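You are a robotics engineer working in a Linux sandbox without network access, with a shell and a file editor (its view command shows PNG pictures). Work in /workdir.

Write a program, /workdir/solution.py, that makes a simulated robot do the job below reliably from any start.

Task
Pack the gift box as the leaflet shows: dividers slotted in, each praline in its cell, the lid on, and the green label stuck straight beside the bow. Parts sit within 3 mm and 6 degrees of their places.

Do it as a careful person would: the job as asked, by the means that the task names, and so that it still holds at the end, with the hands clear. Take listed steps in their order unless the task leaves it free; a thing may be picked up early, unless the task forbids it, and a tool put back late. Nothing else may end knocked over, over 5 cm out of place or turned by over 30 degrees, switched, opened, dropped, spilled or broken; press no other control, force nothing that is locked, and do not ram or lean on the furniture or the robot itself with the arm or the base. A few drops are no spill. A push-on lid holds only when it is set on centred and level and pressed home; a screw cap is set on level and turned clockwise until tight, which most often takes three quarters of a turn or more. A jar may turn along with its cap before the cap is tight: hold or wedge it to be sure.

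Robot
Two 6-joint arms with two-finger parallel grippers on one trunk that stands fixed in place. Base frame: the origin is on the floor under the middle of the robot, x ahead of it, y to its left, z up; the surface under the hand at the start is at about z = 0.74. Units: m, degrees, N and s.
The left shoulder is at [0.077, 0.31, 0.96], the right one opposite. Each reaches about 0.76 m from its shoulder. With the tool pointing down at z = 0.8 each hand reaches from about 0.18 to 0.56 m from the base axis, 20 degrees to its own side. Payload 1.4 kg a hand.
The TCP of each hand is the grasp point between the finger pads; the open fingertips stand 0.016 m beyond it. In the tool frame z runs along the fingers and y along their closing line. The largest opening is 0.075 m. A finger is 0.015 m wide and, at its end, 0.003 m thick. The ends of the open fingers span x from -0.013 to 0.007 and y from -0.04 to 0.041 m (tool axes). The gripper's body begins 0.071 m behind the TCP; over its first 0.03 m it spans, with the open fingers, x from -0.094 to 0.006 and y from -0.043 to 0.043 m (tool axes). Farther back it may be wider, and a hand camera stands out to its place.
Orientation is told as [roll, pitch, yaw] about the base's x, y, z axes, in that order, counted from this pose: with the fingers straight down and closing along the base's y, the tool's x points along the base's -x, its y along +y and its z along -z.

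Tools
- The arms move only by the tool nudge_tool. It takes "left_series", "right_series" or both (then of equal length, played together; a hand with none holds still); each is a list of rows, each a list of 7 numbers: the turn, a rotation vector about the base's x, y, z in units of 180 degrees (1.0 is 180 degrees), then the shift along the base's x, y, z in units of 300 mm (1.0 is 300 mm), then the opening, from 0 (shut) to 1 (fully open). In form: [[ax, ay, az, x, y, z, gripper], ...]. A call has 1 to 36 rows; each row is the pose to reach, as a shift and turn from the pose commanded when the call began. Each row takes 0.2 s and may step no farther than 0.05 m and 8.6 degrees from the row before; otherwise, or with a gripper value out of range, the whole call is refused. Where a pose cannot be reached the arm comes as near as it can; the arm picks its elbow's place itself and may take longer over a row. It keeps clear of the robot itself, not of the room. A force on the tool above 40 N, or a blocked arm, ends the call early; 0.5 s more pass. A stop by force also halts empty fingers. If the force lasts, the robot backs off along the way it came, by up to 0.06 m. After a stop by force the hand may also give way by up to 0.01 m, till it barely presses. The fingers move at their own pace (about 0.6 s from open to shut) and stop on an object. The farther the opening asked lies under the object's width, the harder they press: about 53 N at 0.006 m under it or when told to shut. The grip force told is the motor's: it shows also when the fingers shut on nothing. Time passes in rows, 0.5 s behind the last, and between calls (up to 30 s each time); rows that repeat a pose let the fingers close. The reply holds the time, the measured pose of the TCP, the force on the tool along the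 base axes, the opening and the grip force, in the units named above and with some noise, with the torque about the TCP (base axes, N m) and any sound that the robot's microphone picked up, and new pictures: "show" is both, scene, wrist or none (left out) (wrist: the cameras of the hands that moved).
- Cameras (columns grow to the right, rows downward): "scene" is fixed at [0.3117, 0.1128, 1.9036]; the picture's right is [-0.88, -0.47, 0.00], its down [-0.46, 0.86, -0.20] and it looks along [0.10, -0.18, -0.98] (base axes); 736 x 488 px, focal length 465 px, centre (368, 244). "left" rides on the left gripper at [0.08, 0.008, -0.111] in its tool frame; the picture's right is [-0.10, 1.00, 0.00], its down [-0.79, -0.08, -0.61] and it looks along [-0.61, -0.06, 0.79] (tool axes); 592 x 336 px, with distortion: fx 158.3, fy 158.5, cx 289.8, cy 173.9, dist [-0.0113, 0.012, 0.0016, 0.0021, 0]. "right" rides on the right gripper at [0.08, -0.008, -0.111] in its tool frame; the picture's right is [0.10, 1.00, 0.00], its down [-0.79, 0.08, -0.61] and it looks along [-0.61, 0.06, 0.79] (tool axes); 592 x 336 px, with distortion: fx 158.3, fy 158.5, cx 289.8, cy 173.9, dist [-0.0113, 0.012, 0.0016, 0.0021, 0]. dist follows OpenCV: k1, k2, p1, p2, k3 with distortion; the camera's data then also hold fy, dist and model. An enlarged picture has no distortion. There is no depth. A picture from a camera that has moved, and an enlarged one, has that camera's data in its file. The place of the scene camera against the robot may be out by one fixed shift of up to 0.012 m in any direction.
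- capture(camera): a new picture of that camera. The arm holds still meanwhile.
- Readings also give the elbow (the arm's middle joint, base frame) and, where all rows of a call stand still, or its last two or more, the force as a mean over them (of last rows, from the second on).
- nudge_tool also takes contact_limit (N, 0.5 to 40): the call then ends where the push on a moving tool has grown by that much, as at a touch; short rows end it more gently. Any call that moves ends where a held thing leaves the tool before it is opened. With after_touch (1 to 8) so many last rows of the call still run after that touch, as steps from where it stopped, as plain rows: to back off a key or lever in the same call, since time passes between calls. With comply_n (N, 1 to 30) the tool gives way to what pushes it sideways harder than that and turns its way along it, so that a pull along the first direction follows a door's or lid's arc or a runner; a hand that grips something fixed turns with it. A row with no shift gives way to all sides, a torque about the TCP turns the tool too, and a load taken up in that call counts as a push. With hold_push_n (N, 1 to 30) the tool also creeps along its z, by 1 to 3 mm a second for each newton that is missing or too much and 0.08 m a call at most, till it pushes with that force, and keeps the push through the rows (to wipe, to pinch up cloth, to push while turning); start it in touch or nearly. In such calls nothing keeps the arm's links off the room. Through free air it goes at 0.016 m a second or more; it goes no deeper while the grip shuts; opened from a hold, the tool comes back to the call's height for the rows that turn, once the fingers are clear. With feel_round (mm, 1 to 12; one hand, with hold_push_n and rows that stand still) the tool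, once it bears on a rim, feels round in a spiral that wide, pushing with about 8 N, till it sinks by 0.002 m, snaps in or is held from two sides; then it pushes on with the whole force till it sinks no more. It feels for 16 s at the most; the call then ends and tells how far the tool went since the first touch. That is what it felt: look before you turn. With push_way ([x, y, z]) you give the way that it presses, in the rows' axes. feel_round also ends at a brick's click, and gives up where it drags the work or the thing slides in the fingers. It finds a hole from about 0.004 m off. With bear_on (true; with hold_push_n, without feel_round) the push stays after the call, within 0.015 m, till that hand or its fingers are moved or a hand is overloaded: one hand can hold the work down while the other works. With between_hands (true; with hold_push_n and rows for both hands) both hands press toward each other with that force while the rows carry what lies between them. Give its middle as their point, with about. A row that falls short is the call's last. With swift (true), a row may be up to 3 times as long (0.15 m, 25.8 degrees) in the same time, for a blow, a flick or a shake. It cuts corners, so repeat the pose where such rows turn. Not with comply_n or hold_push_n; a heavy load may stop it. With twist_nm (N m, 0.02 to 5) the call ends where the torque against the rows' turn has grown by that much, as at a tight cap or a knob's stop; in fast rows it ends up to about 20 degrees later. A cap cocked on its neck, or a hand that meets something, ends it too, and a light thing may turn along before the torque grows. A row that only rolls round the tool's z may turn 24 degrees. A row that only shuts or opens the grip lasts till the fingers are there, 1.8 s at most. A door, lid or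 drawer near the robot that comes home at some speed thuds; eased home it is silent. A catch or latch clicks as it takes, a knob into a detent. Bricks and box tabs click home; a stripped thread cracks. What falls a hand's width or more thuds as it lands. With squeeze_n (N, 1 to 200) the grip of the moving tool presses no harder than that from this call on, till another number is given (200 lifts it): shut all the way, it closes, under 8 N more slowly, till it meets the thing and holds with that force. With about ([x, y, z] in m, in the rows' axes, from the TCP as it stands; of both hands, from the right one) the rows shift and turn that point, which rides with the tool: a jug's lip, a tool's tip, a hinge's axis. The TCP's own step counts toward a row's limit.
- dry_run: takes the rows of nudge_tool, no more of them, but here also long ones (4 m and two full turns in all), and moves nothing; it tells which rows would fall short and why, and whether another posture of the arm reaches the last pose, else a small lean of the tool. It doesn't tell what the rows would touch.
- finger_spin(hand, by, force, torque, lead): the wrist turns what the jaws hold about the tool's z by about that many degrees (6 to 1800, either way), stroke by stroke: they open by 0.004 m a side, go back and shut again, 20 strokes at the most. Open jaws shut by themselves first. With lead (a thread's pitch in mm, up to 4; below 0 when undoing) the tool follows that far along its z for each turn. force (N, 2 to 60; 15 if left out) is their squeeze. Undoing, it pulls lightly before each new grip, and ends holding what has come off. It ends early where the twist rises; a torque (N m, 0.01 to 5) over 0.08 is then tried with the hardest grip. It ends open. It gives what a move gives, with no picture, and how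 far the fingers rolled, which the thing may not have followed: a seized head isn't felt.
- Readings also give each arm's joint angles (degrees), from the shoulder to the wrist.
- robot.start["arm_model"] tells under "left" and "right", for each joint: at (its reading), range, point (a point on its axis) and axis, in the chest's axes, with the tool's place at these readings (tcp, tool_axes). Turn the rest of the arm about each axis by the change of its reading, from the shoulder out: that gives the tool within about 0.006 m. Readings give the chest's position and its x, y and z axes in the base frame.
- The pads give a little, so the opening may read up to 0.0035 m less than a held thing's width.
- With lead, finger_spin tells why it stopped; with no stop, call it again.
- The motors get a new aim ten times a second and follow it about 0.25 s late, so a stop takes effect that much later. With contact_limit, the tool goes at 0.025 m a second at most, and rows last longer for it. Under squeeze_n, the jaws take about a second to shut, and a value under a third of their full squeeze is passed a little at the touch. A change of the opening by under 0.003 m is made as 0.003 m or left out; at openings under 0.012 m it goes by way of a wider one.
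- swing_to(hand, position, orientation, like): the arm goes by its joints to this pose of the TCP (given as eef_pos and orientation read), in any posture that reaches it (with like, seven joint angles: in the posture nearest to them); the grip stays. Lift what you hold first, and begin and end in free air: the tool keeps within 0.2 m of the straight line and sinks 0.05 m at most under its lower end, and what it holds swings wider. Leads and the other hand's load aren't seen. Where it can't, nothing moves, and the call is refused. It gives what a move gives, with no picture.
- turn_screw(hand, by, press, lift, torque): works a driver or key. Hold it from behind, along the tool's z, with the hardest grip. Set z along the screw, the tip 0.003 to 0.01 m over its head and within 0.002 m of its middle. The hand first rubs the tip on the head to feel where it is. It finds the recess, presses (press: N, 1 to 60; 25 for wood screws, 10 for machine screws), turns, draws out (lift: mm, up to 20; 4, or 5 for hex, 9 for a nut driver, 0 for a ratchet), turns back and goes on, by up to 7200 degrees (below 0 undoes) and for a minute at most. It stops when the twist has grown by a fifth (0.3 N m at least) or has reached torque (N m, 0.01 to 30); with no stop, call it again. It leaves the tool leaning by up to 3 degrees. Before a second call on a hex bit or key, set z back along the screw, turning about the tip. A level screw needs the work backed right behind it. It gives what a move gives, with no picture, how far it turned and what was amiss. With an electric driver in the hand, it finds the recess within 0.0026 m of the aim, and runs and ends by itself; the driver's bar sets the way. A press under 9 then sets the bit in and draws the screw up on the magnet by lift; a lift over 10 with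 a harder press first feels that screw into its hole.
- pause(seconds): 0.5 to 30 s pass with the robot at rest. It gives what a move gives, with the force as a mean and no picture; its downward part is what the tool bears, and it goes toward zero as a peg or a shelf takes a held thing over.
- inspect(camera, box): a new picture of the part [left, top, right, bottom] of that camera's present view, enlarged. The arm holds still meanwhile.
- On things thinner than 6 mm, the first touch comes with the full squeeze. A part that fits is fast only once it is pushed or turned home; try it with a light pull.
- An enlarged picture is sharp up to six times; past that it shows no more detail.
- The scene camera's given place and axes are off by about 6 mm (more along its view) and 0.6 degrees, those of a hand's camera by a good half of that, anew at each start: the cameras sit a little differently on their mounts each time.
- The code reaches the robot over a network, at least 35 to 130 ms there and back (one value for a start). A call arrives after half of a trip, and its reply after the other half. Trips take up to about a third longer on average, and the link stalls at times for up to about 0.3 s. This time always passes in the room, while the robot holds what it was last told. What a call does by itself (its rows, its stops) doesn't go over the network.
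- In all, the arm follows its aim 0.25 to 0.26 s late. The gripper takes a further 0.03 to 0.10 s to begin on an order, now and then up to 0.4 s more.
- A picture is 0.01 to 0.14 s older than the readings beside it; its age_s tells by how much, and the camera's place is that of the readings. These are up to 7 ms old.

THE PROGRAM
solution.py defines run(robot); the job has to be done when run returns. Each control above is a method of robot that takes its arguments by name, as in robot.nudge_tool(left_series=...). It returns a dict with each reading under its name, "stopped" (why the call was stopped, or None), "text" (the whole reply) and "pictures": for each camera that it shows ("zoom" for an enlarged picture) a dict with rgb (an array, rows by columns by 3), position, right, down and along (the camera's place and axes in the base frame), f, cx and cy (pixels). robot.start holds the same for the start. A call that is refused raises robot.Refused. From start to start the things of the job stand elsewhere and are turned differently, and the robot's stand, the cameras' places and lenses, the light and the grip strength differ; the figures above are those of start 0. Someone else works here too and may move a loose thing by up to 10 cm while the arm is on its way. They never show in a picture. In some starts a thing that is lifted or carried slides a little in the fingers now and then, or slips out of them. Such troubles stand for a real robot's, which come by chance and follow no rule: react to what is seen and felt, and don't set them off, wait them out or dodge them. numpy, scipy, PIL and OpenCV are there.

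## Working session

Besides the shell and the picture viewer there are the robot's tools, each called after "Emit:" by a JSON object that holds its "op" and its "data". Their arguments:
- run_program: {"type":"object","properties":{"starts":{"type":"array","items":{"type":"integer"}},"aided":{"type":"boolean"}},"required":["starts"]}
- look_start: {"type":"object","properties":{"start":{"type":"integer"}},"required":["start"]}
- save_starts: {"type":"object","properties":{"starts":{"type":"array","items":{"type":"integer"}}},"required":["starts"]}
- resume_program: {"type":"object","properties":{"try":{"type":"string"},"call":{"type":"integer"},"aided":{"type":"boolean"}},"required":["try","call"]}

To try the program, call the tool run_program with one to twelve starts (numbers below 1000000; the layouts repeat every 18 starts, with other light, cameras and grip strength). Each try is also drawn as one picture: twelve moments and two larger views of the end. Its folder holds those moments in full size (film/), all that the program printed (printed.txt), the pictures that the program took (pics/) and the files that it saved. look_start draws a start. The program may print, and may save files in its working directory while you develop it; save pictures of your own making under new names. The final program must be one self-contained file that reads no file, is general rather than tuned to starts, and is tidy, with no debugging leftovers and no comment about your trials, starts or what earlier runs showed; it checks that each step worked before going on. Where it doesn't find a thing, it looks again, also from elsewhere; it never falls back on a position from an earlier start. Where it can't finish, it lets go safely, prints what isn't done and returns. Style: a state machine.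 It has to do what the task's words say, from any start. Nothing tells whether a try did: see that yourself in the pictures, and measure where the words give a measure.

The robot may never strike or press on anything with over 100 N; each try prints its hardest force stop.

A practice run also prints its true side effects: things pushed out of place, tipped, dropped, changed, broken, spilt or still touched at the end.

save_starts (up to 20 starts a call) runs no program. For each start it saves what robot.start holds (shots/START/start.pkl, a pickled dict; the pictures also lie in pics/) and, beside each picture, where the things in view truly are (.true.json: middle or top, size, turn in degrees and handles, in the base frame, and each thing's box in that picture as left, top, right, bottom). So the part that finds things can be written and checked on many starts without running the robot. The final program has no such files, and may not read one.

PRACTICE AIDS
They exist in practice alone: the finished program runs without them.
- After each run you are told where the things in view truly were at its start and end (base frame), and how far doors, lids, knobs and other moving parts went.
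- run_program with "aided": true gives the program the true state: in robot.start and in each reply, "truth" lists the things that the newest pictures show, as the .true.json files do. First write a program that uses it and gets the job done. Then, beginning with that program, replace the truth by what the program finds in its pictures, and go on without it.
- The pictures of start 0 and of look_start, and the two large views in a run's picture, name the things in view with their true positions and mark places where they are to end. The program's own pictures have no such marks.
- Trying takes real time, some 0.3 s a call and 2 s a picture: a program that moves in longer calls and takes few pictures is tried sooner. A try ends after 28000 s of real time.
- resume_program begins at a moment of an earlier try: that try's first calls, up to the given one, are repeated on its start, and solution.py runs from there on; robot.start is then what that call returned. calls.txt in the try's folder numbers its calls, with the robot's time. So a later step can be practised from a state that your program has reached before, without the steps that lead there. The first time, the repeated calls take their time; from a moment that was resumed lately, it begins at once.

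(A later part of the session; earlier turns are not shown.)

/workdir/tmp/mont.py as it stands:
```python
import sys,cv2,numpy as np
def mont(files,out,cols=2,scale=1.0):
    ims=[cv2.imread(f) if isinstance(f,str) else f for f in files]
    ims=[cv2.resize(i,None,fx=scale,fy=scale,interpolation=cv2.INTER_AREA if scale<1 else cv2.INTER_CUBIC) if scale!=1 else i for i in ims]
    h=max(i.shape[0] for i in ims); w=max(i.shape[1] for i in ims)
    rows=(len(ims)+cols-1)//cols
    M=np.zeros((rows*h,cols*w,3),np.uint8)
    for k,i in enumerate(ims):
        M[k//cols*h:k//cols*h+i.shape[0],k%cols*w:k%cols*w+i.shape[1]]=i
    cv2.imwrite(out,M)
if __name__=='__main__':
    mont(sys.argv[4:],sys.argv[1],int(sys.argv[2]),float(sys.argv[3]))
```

View /workdir/tmp/a.png

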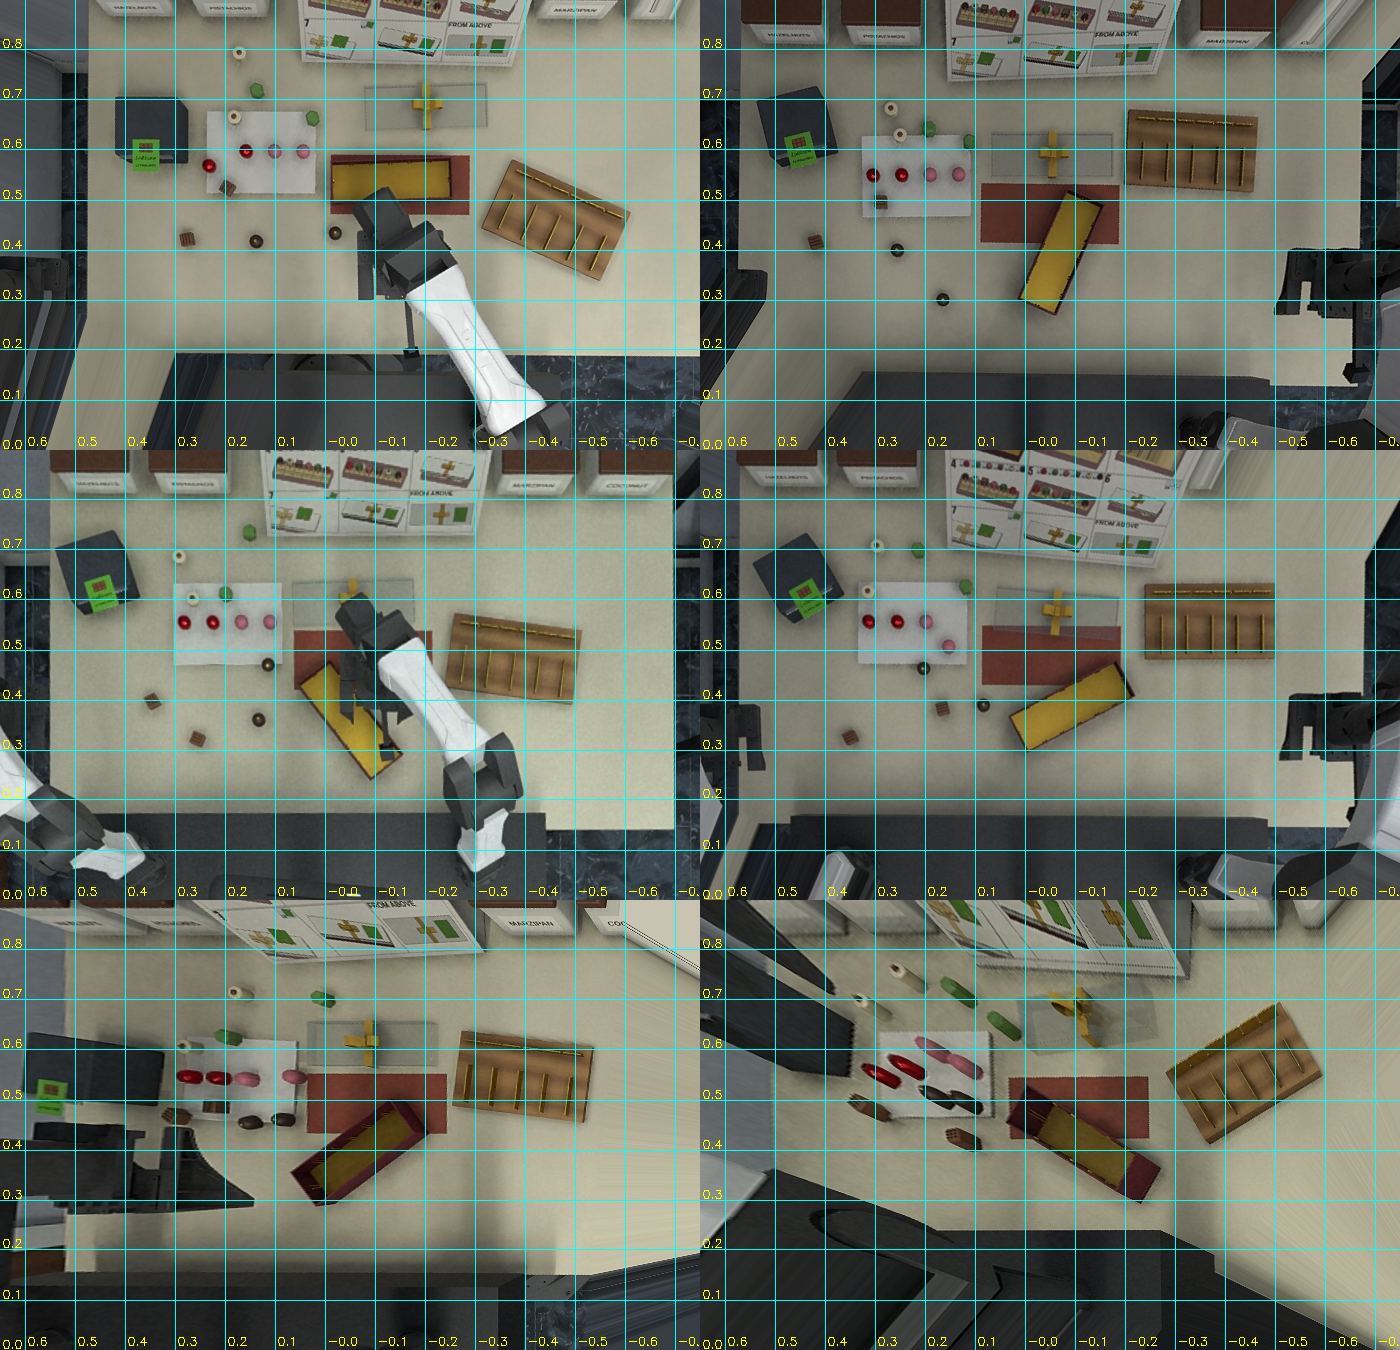

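```bash
cd /workdir && ls && cat build.sh
```

```text
build.sh
dev
pics
runs
shots
solution.py
src
start0
tmp
#!/bin/bash
cd /workdir; cat src/*.py $@ > solution.py; python3 -m py_compile solution.py && rm -rf __pycache__
```

```bash
cd /workdir && cat src/a_geom.py src/b_arm.py
```

```text
"""Packs the praline gift box: dividers, pralines, lid and label, in the leaflet's order.

The scene camera says roughly where things are. Every grasp and every placement is then
steered by a hand camera, which fits edge models of the parts to enlarged pictures.
Poses are 4x4 matrices in the base frame; lengths are in metres, angles in degrees.
"""
from functools import cached_property

import cv2
import numpy as np
from numpy.linalg import inv, norm

# ---------------------------------------------------------------------------- geometry

UP = np.array([0.0, 0.0, 1.0])


def rotation(vector):
    return cv2.Rodrigues(np.radians(np.asarray(vector, float)))[0]


def rotation_vector(matrix):
    return np.degrees(cv2.Rodrigues(np.ascontiguousarray(matrix[:3, :3]))[0].ravel())


def pose(position=(0, 0, 0), turn=(0, 0, 0)):
    matrix = np.eye(4)
    matrix[:3, :3] = rotation(turn)
    matrix[:3, 3] = position
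    return matrix


def shift(x=0.0, y=0.0, z=0.0):
    return pose((x, y, z))


def rot_x(angle):
    return pose(turn=(angle, 0, 0))


def rot_y(angle):
    return pose(turn=(0, angle, 0))


def rot_z(angle):
    return pose(turn=(0, 0, angle))


def at(position, frame):
    """The frame's orientation at another position."""
    moved = frame.copy()
    moved[:3, 3] = position
    return moved


def apply(frame, points):
    return np.asarray(points, float) @ frame[:3, :3].T + frame[:3, 3]


def heading(vector):
    return float(np.degrees(np.arctan2(vector[1], vector[0])))


def yaw_of(frame):
    return heading(frame[:3, 0])


def wrap(angle, period=360.0):
    return (angle + period / 2) % period - period / 2


def unit(vector):
    return vector / (norm(vector, axis=-1, keepdims=True) + 1e-12)


def gap(a, b):
    """Distance and angle between two poses."""
    return norm(a[:3, 3] - b[:3, 3]), norm(rotation_vector(b @ inv(a)))


def blend(a, b, share):
    turned = pose(turn=share * rotation_vector(b @ inv(a))) @ a
    return at(a[:3, 3] + share * (b[:3, 3] - a[:3, 3]), turned)


def ramp(value, low, high):
    return np.clip((value - low) / (high - low), 0, 1)


class Setback(Exception):
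    """A step did not work out; the state machine looks again and retries it."""


# ---------------------------------------------------------------------------- the arms

FINGERS_DOWN = rot_y(180)
FULL_OPENING = 0.075
UPPER_ARM, FOREARM, WRIST = 0.264, (0.245, 0.06), 0.074
WRIST_TO_TCP = shift(0.1663, 0, -0.044) @ rot_y(90)
JOINT_LOW = np.array([-148, -88, 22, -88, 2, -118.0])
JOINT_HIGH = np.array([173, 118, 175, 88, 178, 118.0])
FRICTION_BAND = np.array([0.3, 1.15, 0.75, 0.62, 0.65, 0.6])
ALL_BUT_ELBOW, SMOOTH_JOINTS = [0, 1, 3, 4, 5], [0, 3, 4, 5]


class Kinematics:
    """Closed-form model of one arm; side is 1 for the left and -1 for the right one."""

    def __init__(self, side):
        self.side = side
        self.shoulder = np.array([0.06, 0.3 * side, 0.96])

    def forward(self, q):
        s = self.side
        return (pose(self.shoulder, (0, 0, -s * q[0])) @ pose((0.02, 0, 0), (0, q[1], 0))
                @ pose((0, 0, UPPER_ARM), (0, q[2] - 90, 0))
                @ pose((FOREARM[0], 0, FOREARM[1]), (0, q[3], 0))
                @ pose((WRIST, 0, 0), (0, 0, s * (q[4] - 90))) @ rot_x(-s * q[5]) @ WRIST_TO_TCP)

    def inverse(self, tool):
        wrist = tool @ inv(WRIST_TO_TCP)
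        w = wrist[:3, 3] - self.shoulder
        azimuth = heading(w)
        m = rot_z(-azimuth) @ wrist
        pitch = np.arctan2(-m[2, 0], m[0, 0])
        swing = np.degrees(np.arcsin(np.clip(m[1, 0], -1, 1)))
        roll = np.degrees(np.arctan2(-m[1, 2], m[1, 1]))
        out = np.hypot(w[0], w[1]) - 0.02 - WRIST * np.cos(pitch)
        rise = w[2] + WRIST * np.sin(pitch)
        a, b, d = UPPER_ARM, np.hypot(*FOREARM), np.hypot(out, rise)
        bend, lift = np.degrees(np.arccos(np.clip(
            [(d * d - a * a - b * b) / (2 * a * b), (a * a + d * d - b * b) / (2 * a * d)], -1, 1)))
        upper = 90 - heading((out, rise)) - lift
        elbow = bend + heading(FOREARM)
        return np.array([-self.side * azimuth, upper, elbow, np.degrees(pitch) - upper - elbow + 90,
                         90 + self.side * swing, -self.side * roll])

    def nearest(self, tool, q, free, height_weight=1.0):
        """Joint angles that put the TCP at the tool's position, moving only the free joints."""
        def miss(angles):
            now = self.forward(angles)
            return np.r_[(tool[:3, 3] - now[:3, 3]) * [1e3, 1e3, 1e3 * height_weight],
                         rotation_vector(tool @ inv(now)) * [0.3, 0.3, 1.5]]
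        q = q.copy()
        for _ in range(2):
            error = miss(q)
            slopes = np.array([error - miss(q + 0.01 * np.eye(6)[j]) for j in free]).T / 0.01
            q[free] += np.linalg.lstsq(slopes, error, rcond=None)[0]
        return q

    def margin(self, tool):
        """Degrees left to the nearest joint limit; negative when out of reach."""
        q = self.inverse(tool)
        return min((q - JOINT_LOW).min(), (JOINT_HIGH - q).min())

    def azimuth(self, point):
        return heading(np.asarray(point)[:2] - self.shoulder[:2])


class Arm:
    """Moves one arm. Each joint is led by its friction band, so that it stops where it should."""

    def __init__(self, robot, readings, name):
        self.robot, self.readings, self.name = robot, readings, name
        self.model = Kinematics(1 if name == "left" else -1)
        self.command = self.pose
        self.grip = 1.0
        self.lead = {1: FRICTION_BAND.copy(), -1: -FRICTION_BAND}

    @property
    def pose(self):
        roll, pitch, yaw = self.readings[self.name + "_orientation"]
        return at(self.readings[self.name + "_eef_pos"],
                  rot_z(yaw) @ rot_y(pitch) @ rot_x(roll) @ FINGERS_DOWN)

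    @property
    def joints(self):
        return self.model.inverse(self.pose)

    @property
    def opening(self):
        return self.readings[self.name + "_opening"]

    @property
    def slack(self):
        """The command's offset at which no joint is pushed either way."""
        return (self.lead[1] + self.lead[-1]) / 2

    def send(self, commands, **options):
        """Plays commanded poses, split up to fit the row limits. Returns why it stopped, if so."""
        poses, last = [], self.command
        for target in commands:
            distance, angle = gap(last, target)
            count = int(max(distance / 0.048, angle / 8.3)) + 1
            poses += [blend(last, target, (k + 1) / count) for k in range(count)]
            last = target
        for first in range(0, len(poses), 36):
            part = poses[first:first + 36]
            rows = [[*rotation_vector(p @ inv(self.command)) / 180,
                     *(p[:3, 3] - self.command[:3, 3]) / 0.3, self.grip] for p in part]
            reply = self.robot.nudge_tool(**{self.name + "_series": np.array(rows).tolist()}, **options)
            self.readings.update(reply)
            self.command = part[-1]
            if reply["stopped"]:
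                self.command = self.pose
                self.lead = {1: FRICTION_BAND.copy(), -1: -FRICTION_BAND}
                return reply["stopped"]
        return None

    def follow(self, path, **options):
        """Follows a path of joint angles, then eases off and learns from where it came to rest."""
        last, way, commands = self.joints, np.zeros(6), []
        for q in path:
            moving = np.abs(q - last) > 0.06
            way = np.where(moving, np.sign(q - last), way)
            last = np.where(moving, q, last)
            leads = np.where(way > 0, self.lead[1], np.where(way < 0, self.lead[-1], self.slack))
            commands.append(self.model.forward(last + leads))
        commands += [commands[-1]] * 2 + [self.model.forward(last + self.slack)]
        stopped = self.send(commands, **options)
        if not stopped:
            lesson = np.clip(0.5 * (last - self.joints), -0.25, 0.25)
            for sign in (1, -1):
                learned = self.lead[sign] + np.where(way == sign, lesson, 0)
                self.lead[sign] = sign * np.clip(sign * learned, 0.4 * FRICTION_BAND, 1.9 * FRICTION_BAND)
        return stopped

    def line(self, *targets, step=0.03, **options):
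        """Moves the TCP along straight lines, at most step metres per row."""
        path, last = [], self.pose
        for target in targets:
            distance, angle = gap(last, target)
            count = int(max(distance / step, angle / 6)) + 1
            path += [self.model.inverse(blend(last, target, (k + 1) / count)) for k in range(count)]
            last = target
        return self.follow(path, **options)

    def creep(self, target, step=0.003, **options):
        """A short, slow and exact move. The elbow, which sticks and jumps, stays as it is."""
        start, q, path = self.pose, self.joints, []
        count = int(gap(start, target)[0] / step) + 1
        for k in range(count):
            q = self.model.nearest(blend(start, target, (k + 1) / count), q, ALL_BUT_ELBOW)
            path.append(q)
        return self.follow(path, **options)

    def settle(self, target, sideways=0.0005, height=0.0015, tries=6):
        """Repeats small corrections, each with the smoothest joints that can make it."""
        for _ in range(tries):
            off = target[:3, 3] - self.pose[:3, 3]
            turn = rotation_vector(target @ inv(self.pose))
            if norm(turn[:2]) > 1.3 or norm(off) > 0.008:
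                self.line(target, step=0.01)
            elif abs(off[2]) > height:
                self.creep(target)
            elif norm(off[:2]) > sideways or abs(turn[2]) > 0.3:
                self.follow([self.model.nearest(target, self.joints, SMOOTH_JOINTS, 0.05)])
            else:
                break

    def swing(self, target):
        """Goes by the joints, in free air. This also tells where the command stands."""
        turn = target @ inv(FINGERS_DOWN)
        angles = np.degrees([np.arctan2(turn[2, 1], turn[2, 2]), -np.arcsin(turn[2, 0]),
                             np.arctan2(turn[1, 0], turn[0, 0])])
        self.readings.update(self.robot.swing_to(
            hand=self.name, position=target[:3, 3].tolist(), orientation=angles.tolist(),
            like=np.insert(self.model.inverse(target), 2, 0).tolist()))
        self.command = target
```

```bash
cd /workdir && cat dev/vis1.py dev/m1.py dev/vis0.py; ls dev runs
```

```text
import numpy as np, cv2
from functools import cached_property
from scipy.spatial.transform import Rotation as Rot
from kin import *
def pose(R=np.eye(3),p=(0,0,0)):
    T=np.eye(4);T[:3,:3]=R;T[:3,3]=p;return T
inv=np.linalg.inv
def apply(T,P): return np.asarray(P,float)@T[:3,:3].T+T[:3,3]
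def twist(x): return pose(Rot.from_rotvec(x[3:]).as_matrix(),x[:3])
def untwist(T): return np.r_[T[:3,3],Rot.from_matrix(T[:3,:3]).as_rotvec()]
def ramp(x,a,b): return np.clip((x-a)/(b-a),0,1)
class View:
    def __init__(s,p):
        s.rgb=p['rgb'].astype(np.float32); s.f=p['f']; s.c=np.array([p['cx']-.5,p['cy']-.5])
        u,_,vt=np.linalg.svd(np.array([p['right'],p['down'],p['along']],float).T); s.T=pose(u@vt,p['position'])
        s.size=np.array(s.rgb.shape[1::-1])
        soft=cv2.GaussianBlur(s.rgb,(0,0),.8)+4
        s.u=np.log(soft[...,0]/soft[...,1]); s.v=np.log(soft[...,2]/soft[...,1]); s.lum=soft.mean(2)
    def pix(s,C): return C[...,:2]/np.maximum(C[...,2:],1e-3)*s.f+s.c
    def proj(s,P): return s.pix(apply(inv(s.T),P))
    def ray(s,uv):
        uv=np.asarray(uv,float); return np.concatenate([(uv-s.c)/s.f,np.ones(uv.shape[:-1]+(1,))],-1)@s.T[:3,:3].T
    def onz(s,uv,z):
        d=s.ray(uv); return s.T[:3,3]+d*((z-s.T[2,3])/d[...,2:])
    def sample(s,img,uv):
        uv=uv.astype(np.float32)
        return cv2.remap(img,uv[...,0],uv[...,1],cv2.INTER_LINEAR,borderMode=cv2.BORDER_REPLICATE)
    @cached_property
    def red(s): return ramp(s.u,.25,.45)*ramp(s.v,-.6,-.4)
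    @cached_property
    def mat(s): return s.red*ramp(-s.v,.05,.15)*ramp(s.lum,42,55)
    @cached_property
    def maroon(s): return s.red-s.mat
    @cached_property
    def gold(s): return ramp(-s.v,.5,.8)*ramp(s.u,-.1,0)*ramp(-s.u,-.7,-.55)
    @cached_property
    def finger(s): return ramp(-np.hypot(s.u,s.v),-.3,-.2)*ramp(-s.lum,-85,-70)
    @cached_property
    def beside_box(s): return (1-s.maroon)*(1-s.finger)
def seek(view,uv,n,inside,outside,rad):
    """offset along n of the inside->outside step"""
    s=np.arange(-rad-4,rad+4.01,.5); at=uv[:,None]+n[:,None]*s[None,:,None]
    a=view.sample(inside,at); b=view.sample(outside,at); k=len(s)-16
    A=sum(a[:,j:j+k] for j in (2,4))/2; B=sum(b[:,j:j+k] for j in (12,14))/2
    col=view.sample(view.rgb,at); g=np.linalg.norm(col[:,10:10+k]-col[:,6:6+k],axis=2)
    q=np.minimum(A,B); sc=np.where(q>.5,q*g/(g+15)*(1-.3*np.abs(s[8:8+k])/rad),0)
    j=sc.argmax(1); i=np.arange(len(uv)); ok=sc[i,j]>0
    w=col[i[:,None],j[:,None]+np.arange(3,14)]
    d=w[:,-1]-w[:,0]; t=((w-w[:,:1])*d[:,None]).sum(2)/((d*d).sum(1)[:,None]+1e-6)
    gr=np.maximum(np.diff(t,axis=1),0)**2
    off=s[j+8]+(gr*(np.arange(10)-4.5)*.5).sum(1)/(gr.sum(1)+1e-9)
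    q=uv+n*off[:,None]
    ok&=(q>4).all(1)&(q<view.size-5).all(1)&((d*d).sum(1)>100)
    return q,ok
def segment(a,b,inward,step=.002,trim=.002):
    a,b=np.array(a,float),np.array(b,float); L=np.linalg.norm(b-a); d=(b-a)/L
    t=np.linspace(trim,L-trim,max(2,int(L/step)))
    return np.hstack([a+d*t[:,None],np.tile(d,(len(t),1)),np.tile(inward,(len(t),1))])
def track(view,model,T0,sigma,radii,start=None,dbg=None):
    """T0 prior pose (base frame) with sigma (6, object axes); model(cam)-> [(rows,inside,outside)]"""
    C0=inv(view.T)@T0; C=C0 if start is None else inv(view.T)@start; W=np.diag(1/np.asarray(sigma,float)**2)
    for rad in radii:
        P,Q,N=[],[],[];tot=0
        for E,ins,out in model(inv(C)[:3,3]):
            uv=view.pix(apply(C,E[:,:3])); t=view.pix(apply(C,E[:,:3]+E[:,3:6]*1e-4))-uv
            n=t[:,::-1]*[1,-1]/(np.linalg.norm(t,axis=1,keepdims=True)+1e-12)
            n*=-np.sign(((view.pix(apply(C,E[:,:3]+E[:,6:9]*1e-4))-uv)*n).sum(1))[:,None]
            q,ok=seek(view,uv,n,getattr(view,ins),getattr(view,out),rad)
            P.append(E[ok,:3]);Q.append(q[ok]);N.append(n[ok])
        P,Q,N=map(np.vstack,(P,Q,N))
        for it in range(6):
            sc=max(.4,rad/2**(it+1)*.8,rad/10)
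            c=apply(C,P); r=((view.pix(c)-Q)*N).sum(1)
            g=np.c_[N,-(N*c[:,:2]).sum(1)/c[:,2]]*(view.f/c[:,2:])@C[:3,:3]
            J=np.c_[g,np.cross(P,g)]; w=1/(1+(r/sc)**2)**2/(sc*sc*6)
            H=J.T@(J*w[:,None])+W; C=C@twist(-np.linalg.solve(H,J.T@(w*r)+W@untwist(inv(C0)@C)))
    good=np.abs(r)<.8
    if dbg is not None: dbg.update(P=P,Q=Q,N=N,good=good,r=r)
    return view.T@C,np.linalg.inv(H),int(good.sum())
BOX=dict(L=.239,W=.082,H=.030,t=.003,fl=.004)
def box_model(cam,B=BOX):
    outer,inner=[],[]; up=np.array([0,0,1.]); H=B['H']
    for n,a,b in (((1,0,0),B['L']/2,B['W']/2),((-1,0,0),B['L']/2,B['W']/2),((0,1,0),B['W']/2,B['L']/2),((0,-1,0),B['W']/2,B['L']/2)):
        n=np.array(n,float); t=np.cross(up,n); ai,bi=a-B['t'],b-B['t']
        if cam@n>a: outer.append(segment(n*a-t*b,n*a+t*b,up))
        else: outer.append(segment(n*a-t*b+up*H,n*a+t*b+up*H,-n))
        if cam@n>ai: inner.append(segment(n*ai-t*bi+up*H,n*ai+t*bi+up*H,n))
        else:
            E=segment(n*ai-t*bi+up*B['fl'],n*ai+t*bi+up*B['fl'],up)
            x=E[:,:3]+(cam-E[:,:3])*((H-B['fl'])/(cam[2]-B['fl']))
            free=np.abs((E[:,:3]@t+.0195)%.039-.0195)>.008
            inner.append(E[free&(np.abs(x[:,0])<B['L']/2-B['t'])&(np.abs(x[:,1])<B['W']/2-B['t'])])
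    return [(np.vstack(outer),'maroon','beside_box'),(np.vstack(inner),'red','gold')]
def draw(view,dbg,name):
    im=view.rgb[:,:,::-1].astype(np.uint8).copy()
    for q,g in zip(dbg['Q'],dbg['good']): im[int(round(q[1])),int(round(q[0]))]=(0,255,0) if g else (255,0,255)
    cv2.imwrite(name,im)
import pickle,sys,json; sys.path.insert(0,'/workdir/dev')
from vis1 import *
def top(v,z,x0,x1,y0,y1,res):
    xs=np.arange(x1,x0,-res);ys=np.arange(y1,y0,-res);X,Y=np.meshgrid(xs,ys,indexing='ij')
    return v.sample(v.rgb,v.proj(np.stack([X,Y,X*0+z],-1)))[:,:,::-1].astype(np.uint8).copy()
if __name__=='__main__':
  ims=[]
  for i in (4,7,10,14,5,8):
    v=View(pickle.load(open(f'/workdir/shots/{i}/start.pkl','rb'))['pictures']['scene'])
    im=top(v,.75,0,.9,-.75,.65,.002)
    for x in np.arange(0,.9,.1): cv2.line(im,(0,int((.9-x)/.002)),(700,int((.9-x)/.002)),(255,255,0),1); cv2.putText(im,'%.1f'%x,(2,int((.9-x)/.002)-2),0,.4,(0,255,255))
    for y in np.arange(-.7,.65,.1): cv2.line(im,(int((.65-y)/.002),0),(int((.65-y)/.002),450),(255,255,0),1); cv2.putText(im,'%.1f'%y,(int((.65-y)/.002)+2,445),0,.4,(0,255,255))
    ims.append(im[:450,:700])
  cv2.imwrite('/workdir/tmp/a.png',np.vstack([np.hstack(ims[k:k+2]) for k in (0,2,4)]))
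  def tri(obs):
    A=0;b=0
    for i,uv in obs:
        v=View(pickle.load(open(f'/workdir/shots/{i}/start.pkl','rb'))['pictures']['scene']);d=v.ray(uv);d/=np.linalg.norm(d);M=np.eye(3)-np.outer(d,d);A=A+M;b=b+M@v.T[:3,3]
    return np.linalg.solve(A,b)
  print('block corner',tri([(8,(201,401)),(5,(163,362)),(10,(562,364)),(15,(532,415)),(7,(645,245))]))
import numpy as np, cv2
from scipy.spatial.transform import Rotation as Rot
from scipy.optimize import least_squares
class View:
    def __init__(s,p):
        s.rgb=p['rgb'].astype(np.float32); s.f=p['f']; s.c=np.array([p['cx']-.5,p['cy']-.5])
        u,_,vt=np.linalg.svd(np.array([p['right'],p['down'],p['along']],float).T); s.R=u@vt; s.p=np.array(p['position'],float)
    def proj(s,P,R=None,p=None):
        R=s.R if R is None else R; p=s.p if p is None else p
        c=(np.asarray(P)-p)@R
        return c[...,:2]/c[...,2:]*s.f+s.c
    def ray(s,uv,R=None):
        R=s.R if R is None else R
        uv=np.asarray(uv,float); d=np.concatenate([(uv-s.c)/s.f,np.ones(uv.shape[:-1]+(1,))],-1)
        return d@R.T
    def onz(s,uv,z,R=None,p=None):
        p=s.p if p is None else p; d=s.ray(uv,R); return p+d*((z-p[2])/d[...,2:])
    def sample(s,uv,img=None):
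        img=s.rgb if img is None else img
        uv=uv.astype(np.float32)
        return cv2.remap(img,uv[...,0],uv[...,1],cv2.INTER_LINEAR,borderMode=cv2.BORDER_REPLICATE)
def grid(img,box,k,step=10):
    x0,y0,x1,y1=box; c=cv2.resize(img[y0:y1,x0:x1],None,fx=k,fy=k,interpolation=cv2.INTER_CUBIC)
    for x in range((x0//step+1)*step,x1,step):
        cv2.line(c,(int((x-x0+.5)*k),0),(int((x-x0+.5)*k),6),(255,255,0),1); 
        if x%(step*2)==0: cv2.putText(c,str(x),(int((x-x0+.5)*k)-10,18),0,.35,(255,255,0))
    for y in range((y0//step+1)*step,y1,step):
        cv2.line(c,(0,int((y-y0+.5)*k)),(6,int((y-y0+.5)*k)),(255,255,0),1)
        if y%(step*2)==0: cv2.putText(c,str(y),(8,int((y-y0+.5)*k)+4),0,.35,(255,255,0))
    return c
dev:
e1.py
e2.py
e3.py
e4.py
kin.py
m1.py
mk.sh
t1.py
t2.py
t3.py
t4.py
t5.py
vis0.py
vis1.py
xlib.py

runs:
002_start1
003_start16
004_start15
005_start15
005_start7
006_start8
007_start7
008_start7
```

View /workdir/start0/pics/000_scene.png

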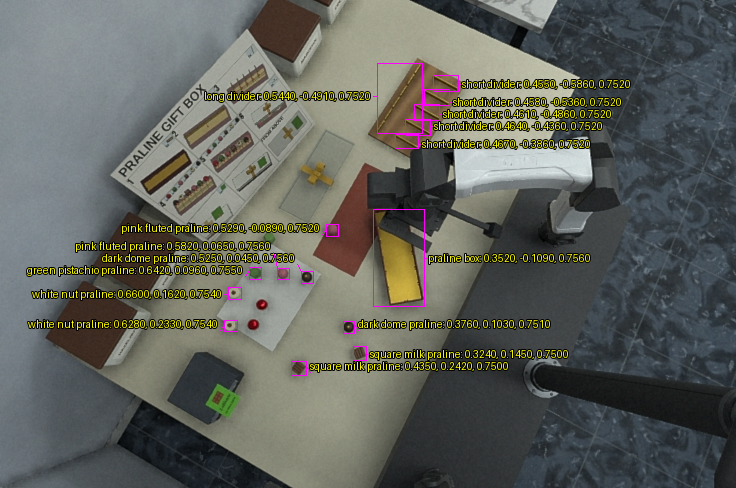

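```bash
cd /workdir && ls runs/003_start16 runs/006_start8 runs/003_start16/pics | head -120; cat dev/xlib.py dev/e4.py; cat dev/t5.py; cat shots/0/pics/*scene*.true.json | head -c 2500
```

```text
runs/003_start16:
box.png
calls.txt
film
film.png
l1.png
l2.png
l4.png
l5.png
l7.png
l8.png
label.png
leaf.png
lid.png
pics
pral.png
printed.txt
rack.png
solution.py

runs/003_start16/pics:
000_left.json
000_left.png
000_right.json
000_right.png
000_scene.json
000_scene.png
001_zoom.json
001_zoom.png
002_zoom.json
002_zoom.png
003_zoom.json
003_zoom.png
004_zoom.json
004_zoom.png
005_zoom.json
005_zoom.png
006_zoom.json
006_zoom.png
007_zoom.json
007_zoom.png
008_zoom.json
008_zoom.png
009_zoom.json
009_zoom.png
010_zoom.json
010_zoom.png
011_zoom.json
011_zoom.png
012_zoom.json
012_zoom.png

runs/006_start8:
calls.txt
d0.png
d1.png
disp.png
fa.png
fb.png
film
film.png
l0.png
lid.png
log.pkl
own1.png
own2.png
p0.png
pics
pr1.png
pr2.png
printed.txt
r0.png
rack1.png
rack2.png
solution.py
import numpy as np, cv2, pickle, time
from kin import *
class X:
    def __init__(s,robot):
        s.r=robot; s.last=robot.start; s.log=[]
        s.cmd={h:s.pose(h) for h in SIDE}; s.g={h:min(1,robot.start[h+'_opening']/.075) for h in SIDE}
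    def pose(s,h):
        o=s.last[h+'_orientation']
        return np.array(s.last[h+'_eef_pos']),Rot.from_euler('xyz',o,degrees=True).as_matrix()@R0
    def take(s,r):
        if 'left_eef_pos' in r or 'right_eef_pos' in r: s.last={**s.last,**r}
        return r
    def rel(s,h,dp=(0,0,0),rv=(0,0,0),g=None,step=.03,hold=0,n=None,**kw):
        dp=np.array(dp,float);rv=np.array(rv,float)
        if g is not None: s.g[h]=g
        if n is None: n=int(max(1,np.ceil(np.linalg.norm(dp)/step),np.ceil(np.linalg.norm(rv)/7)))
        rows=[[*(rv*k/n/180),*(dp*k/n/.3),s.g[h]] for k in list(range(1,n+1))+[n]*hold]
        r=s.take(s.r.nudge_tool(**{h+'_series':[[float(v) for v in w] for w in rows]},**kw))
        p,R=s.cmd[h]; s.cmd[h]=(p+dp,Rot.from_rotvec(rv,degrees=True).as_matrix()@R)
        if r['stopped']: print('STOP',r['stopped'])
        return r
    def go(s,h,p,R,**kw):
        cp,cR=s.cmd[h]
        return s.rel(h,np.array(p)-cp,Rot.from_matrix(R@cR.T).as_rotvec(degrees=True),**kw)
    def err(s,h,p,R):
        mp,mR=s.pose(h)
        return np.array(p)-mp,Rot.from_matrix(R@mR.T).as_rotvec(degrees=True)
    def reach(s,h,p,R,it=2,**kw):
        dp,rv=s.err(h,p,R); s.rel(h,dp,rv,**kw)
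        for k in range(it):
            dp,rv=s.err(h,p,R); s.rel(h,dp,rv)
        dp,rv=s.err(h,p,R); print('reach',h,np.round(p,3),'err',np.round(dp*1e3,1),np.round(rv,1))
    def pic(s,name,cam,box=None):
        r=s.r.capture(camera=cam) if box is None else s.r.inspect(camera=cam,box=[int(v) for v in box])
        p=r['pictures'][cam if box is None else 'zoom']
        s.log.append(dict(name=name,cam=cam,pic=p,read={k:v for k,v in s.last.items() if k not in('pictures','arm_model')},truth=r.get('truth')))
        cv2.imwrite(name+'.png',p['rgb'][:,:,::-1]); return p
    def save(s): pickle.dump(s.log,open('log.pkl','wb'))
import pickle
def run(robot):
    rd=dict(robot.start); a=Arm(robot,rd,'right'); rng=np.random.default_rng(1); log=[]
    a.swing(a.pose); print(rd['text'][:60],gap(a.pose,a.command))
    def e(T): 
        o=(a.pose[:3,3]-T[:3,3])*1e3; r=rotation_vector(a.pose@inv(T)); return '[%4.1f %4.1f %4.1f|%.1f %4.1f]'%(*o,norm(r[:2]),r[2])
    for c,tilt,yaw in (([.30,-.25,.82],15,0),([.30,-.25,.82],0,-75),([.58,-.42,.84],40,0)):
        T0=at(c,rot_z(0)@rot_y(-tilt)@rot_z(yaw)@FINGERS_DOWN)
        for k in range(7):
            T=pose(rng.normal(size=3)*[.01,.04,.003])@T0
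            a.line(T); o=[e(T)]; t=rd['time_s']; a.settle(T); o+=[e(T),'%.0fs'%(rd['time_s']-t)]
            T=pose(rng.normal(size=3)*.0015)@T; t=rd['time_s']; a.settle(T); o+=[e(T),'%.0fs'%(rd['time_s']-t)]
            T=shift(z=-.012)@T; a.creep(T); o.append(e(T)); T=shift(z=-.008)@T; a.creep(T); o.append(e(T))
            rd.update(robot.pause(seconds=2)); o.append(e(T))
            print(*o)
        print(np.round(a.lead[1],2),np.round(a.lead[-1],2),np.round(a.joints))
import pickle,sys; sys.path.insert(0,'/workdir/dev')
from vis1 import *
from scipy.optimize import least_squares
np.set_printoptions(precision=2,suppress=True,linewidth=200)
F=pickle.load(open('/workdir/tmp/fits.pkl','rb'))
J=[0,1,3,4,5,6]
def lever(h,q):
    # gravity moment proxies per joint
    out=np.zeros(7)
    def U(q):
        p,R=fk(h,q); return (p+R@[-.035,0,-.11])[2]
    for j in J:
        d=np.zeros(7);d[j]=.01;out[j]=-(U(q+d)-U(q-d))/np.radians(.02)
    return out
for s in F:
  for mode in (0,1,2):
    def res(x,show=False):
        out=[];B=twist(np.r_[x[:2],0,x[2:5]]); out.append(x[:5]/[.0004,.0004,.006,.004,.006])
        for a,h in enumerate(('right','left')):
            y=x[5+a*24:29+a*24]; out.append(y/np.r_[[1.5]*6,[.003]*3,[.006]*3,[1e-5 if mode<1 else 8]*6,[1e-5 if mode<2 else .5]*6])
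            for cam,rd,Tv,f,cc,T0,T,cov,d in F[s]:
                if cam!=h: continue
                p=np.array(rd[h+'_eef_pos']);R=Rot.from_euler('xyz',rd[h+'_orientation'],degrees=True).as_matrix()@R0
                q=ik(h,p,R); M=inv(pose(R,p))@Tv; lv=lever(h,q)[J]
                q2=q.copy();q2[J]+=y[:6]+y[12:18]*lv+y[18:24]*np.tanh(lv/.005)
                p2,R2=fk(h,q2); Tc=pose(R2,p2)@M@twist(y[6:12])
                e=untwist(inv(inv(Tv)@T)@inv(Tc)@T0@B)
                if show: print('   ',h,e*([1e3]*3+[57.3]*3))
                out.append(np.linalg.solve(np.linalg.cholesky(cov+np.diag([.0005]*3+[.002]*3)**2),e))
        return np.concatenate(out)
    r=least_squares(res,np.zeros(53),x_scale=np.r_[[.001]*5,([1]*6+[.001]*6+[1]*12)*2],loss='soft_l1',f_scale=2,max_nfev=15)
    print(s,'mode',mode,'rms',np.sqrt(np.mean(r.fun**2)))
    if mode:
      for a in (0,1): y=r.x[5+a*24:29+a*24]; print('  off',y[:6],'mount',y[6:12]*([1e3]*3+[57.3]*3),'flex',y[12:18],'lash',y[18:])
  if s==7: res(r.x,True)
{"time_s": 0.0, "things": [{"name": "praline box", "centre": [0.352, -0.109, 0.756], "size": [0.239, 0.082, 0.03], "yaw": -53.0, "tilt": 0, "foot_top_z": [0.74, 0.771], "box": [373, 209, 424, 306]}, {"name": "long divider", "centre": [0.544, -0.491, 0.752], "size": [0.232, 0.002, 0.016], "yaw": -93.0, "tilt": 0, "foot_top_z": [0.744, 0.76], "box": [377, 63, 422, 133]}, {"name": "short divider", "centre": [0.467, -0.386, 0.752], "size": [0.075, 0.002, 0.016], "yaw": -3.0, "tilt": 0, "foot_top_z": [0.744, 0.76], "box": [395, 134, 418, 148]}, {"name": "short divider", "centre": [0.464, -0.436, 0.752], "size": [0.075, 0.002, 0.016], "yaw": -3.0, "tilt": 0, "foot_top_z": [0.744, 0.76], "box": [405, 119, 430, 135]}, {"name": "short divider", "centre": [0.461, -0.486, 0.752], "size":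 [0.075, 0.002, 0.016], "yaw": -3.0, "tilt": 0, "foot_top_z": [0.744, 0.76], "box": [414, 104, 439, 120]}, {"name": "short divider", "centre": [0.458, -0.536, 0.752], "size": [0.075, 0.002, 0.016], "yaw": -3.0, "tilt": 0, "foot_top_z": [0.744, 0.76], "box": [424, 89, 449, 105]}, {"name": "short divider", "centre": [0.455, -0.586, 0.752], "size": [0.075, 0.002, 0.016], "yaw": -3.0, "tilt": 0, "foot_top_z": [0.744, 0.76], "box": [433, 75, 458, 91]}, {"name": "dark dome praline", "centre": [0.376, 0.103, 0.751], "size": [0.027, 0.027, 0.022], "yaw": 37.0, "tilt": 0, "foot_top_z": [0.74, 0.761], "box": [343, 321, 354, 333]}, {"name": "dark dome praline", "centre": [0.525, 0.045, 0.756], "size": [0.027, 0.027, 0.022], "yaw": -93.0, "tilt": 0, "foot_top_z": [0.745, 0.766], "box": [301, 271, 313, 283]}, {"name": "white nut praline", "centre": [0.628, 0.233, 0.754], "size": [0.027, 0.027, 0.018], "yaw": 90.0, "tilt": 0, "foot_top_z": [0.745, 0.763], "box": [224, 320, 237, 331]}, {"name": "white nut praline", "centre": [0.66, 0.162, 0.754], "size": [0.027, 0.027, 0.018], "yaw": 39.0, "tilt": 0, "foot_top_z": [0.745, 0.763], "box": [228, 287, 241, 299]}, {"name": "square milk praline", "centre": [0.435, 0.242, 0.75], "size": [0.025, 0.025, 0.02], "yaw": 81.0, "tilt": 0, "foot_top_z": [0.74, 0.76], "box": [291, 361, 306, 375]}, {"name": "square milk praline", "centre": [0.324, 0.145, 0.75], "size": [0.025, 0.025, 0.02], "yaw": -130.0, "tilt": 0, "foot_top_z": [0.74, 0.76], "box": [353, 346, 366, 360]}, {"name": "pink fluted praline", "centre": [0.582, 0.065, 0.756], "size": [0.027, 0.027, 0.022], "yaw": 94.0, "tilt": 0, "foot_top_z": [0.745, 0.766], "box": [277, 268, 289, 279]}, {"name": "pink f
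```

```bash
cd /workdir && python3 tmp/mont.py tmp/a.png 2 1 runs/003_start16/leaf.png runs/003_start16/l8.png runs/003_start16/l7.png runs/003_start16/l4.png && python3 tmp/mont.py tmp/b.png 2 1 runs/006_start8/d0.png runs/006_start8/d1.png runs/006_start8/disp.png runs/003_start16/label.png
```

```text
(no output)
```

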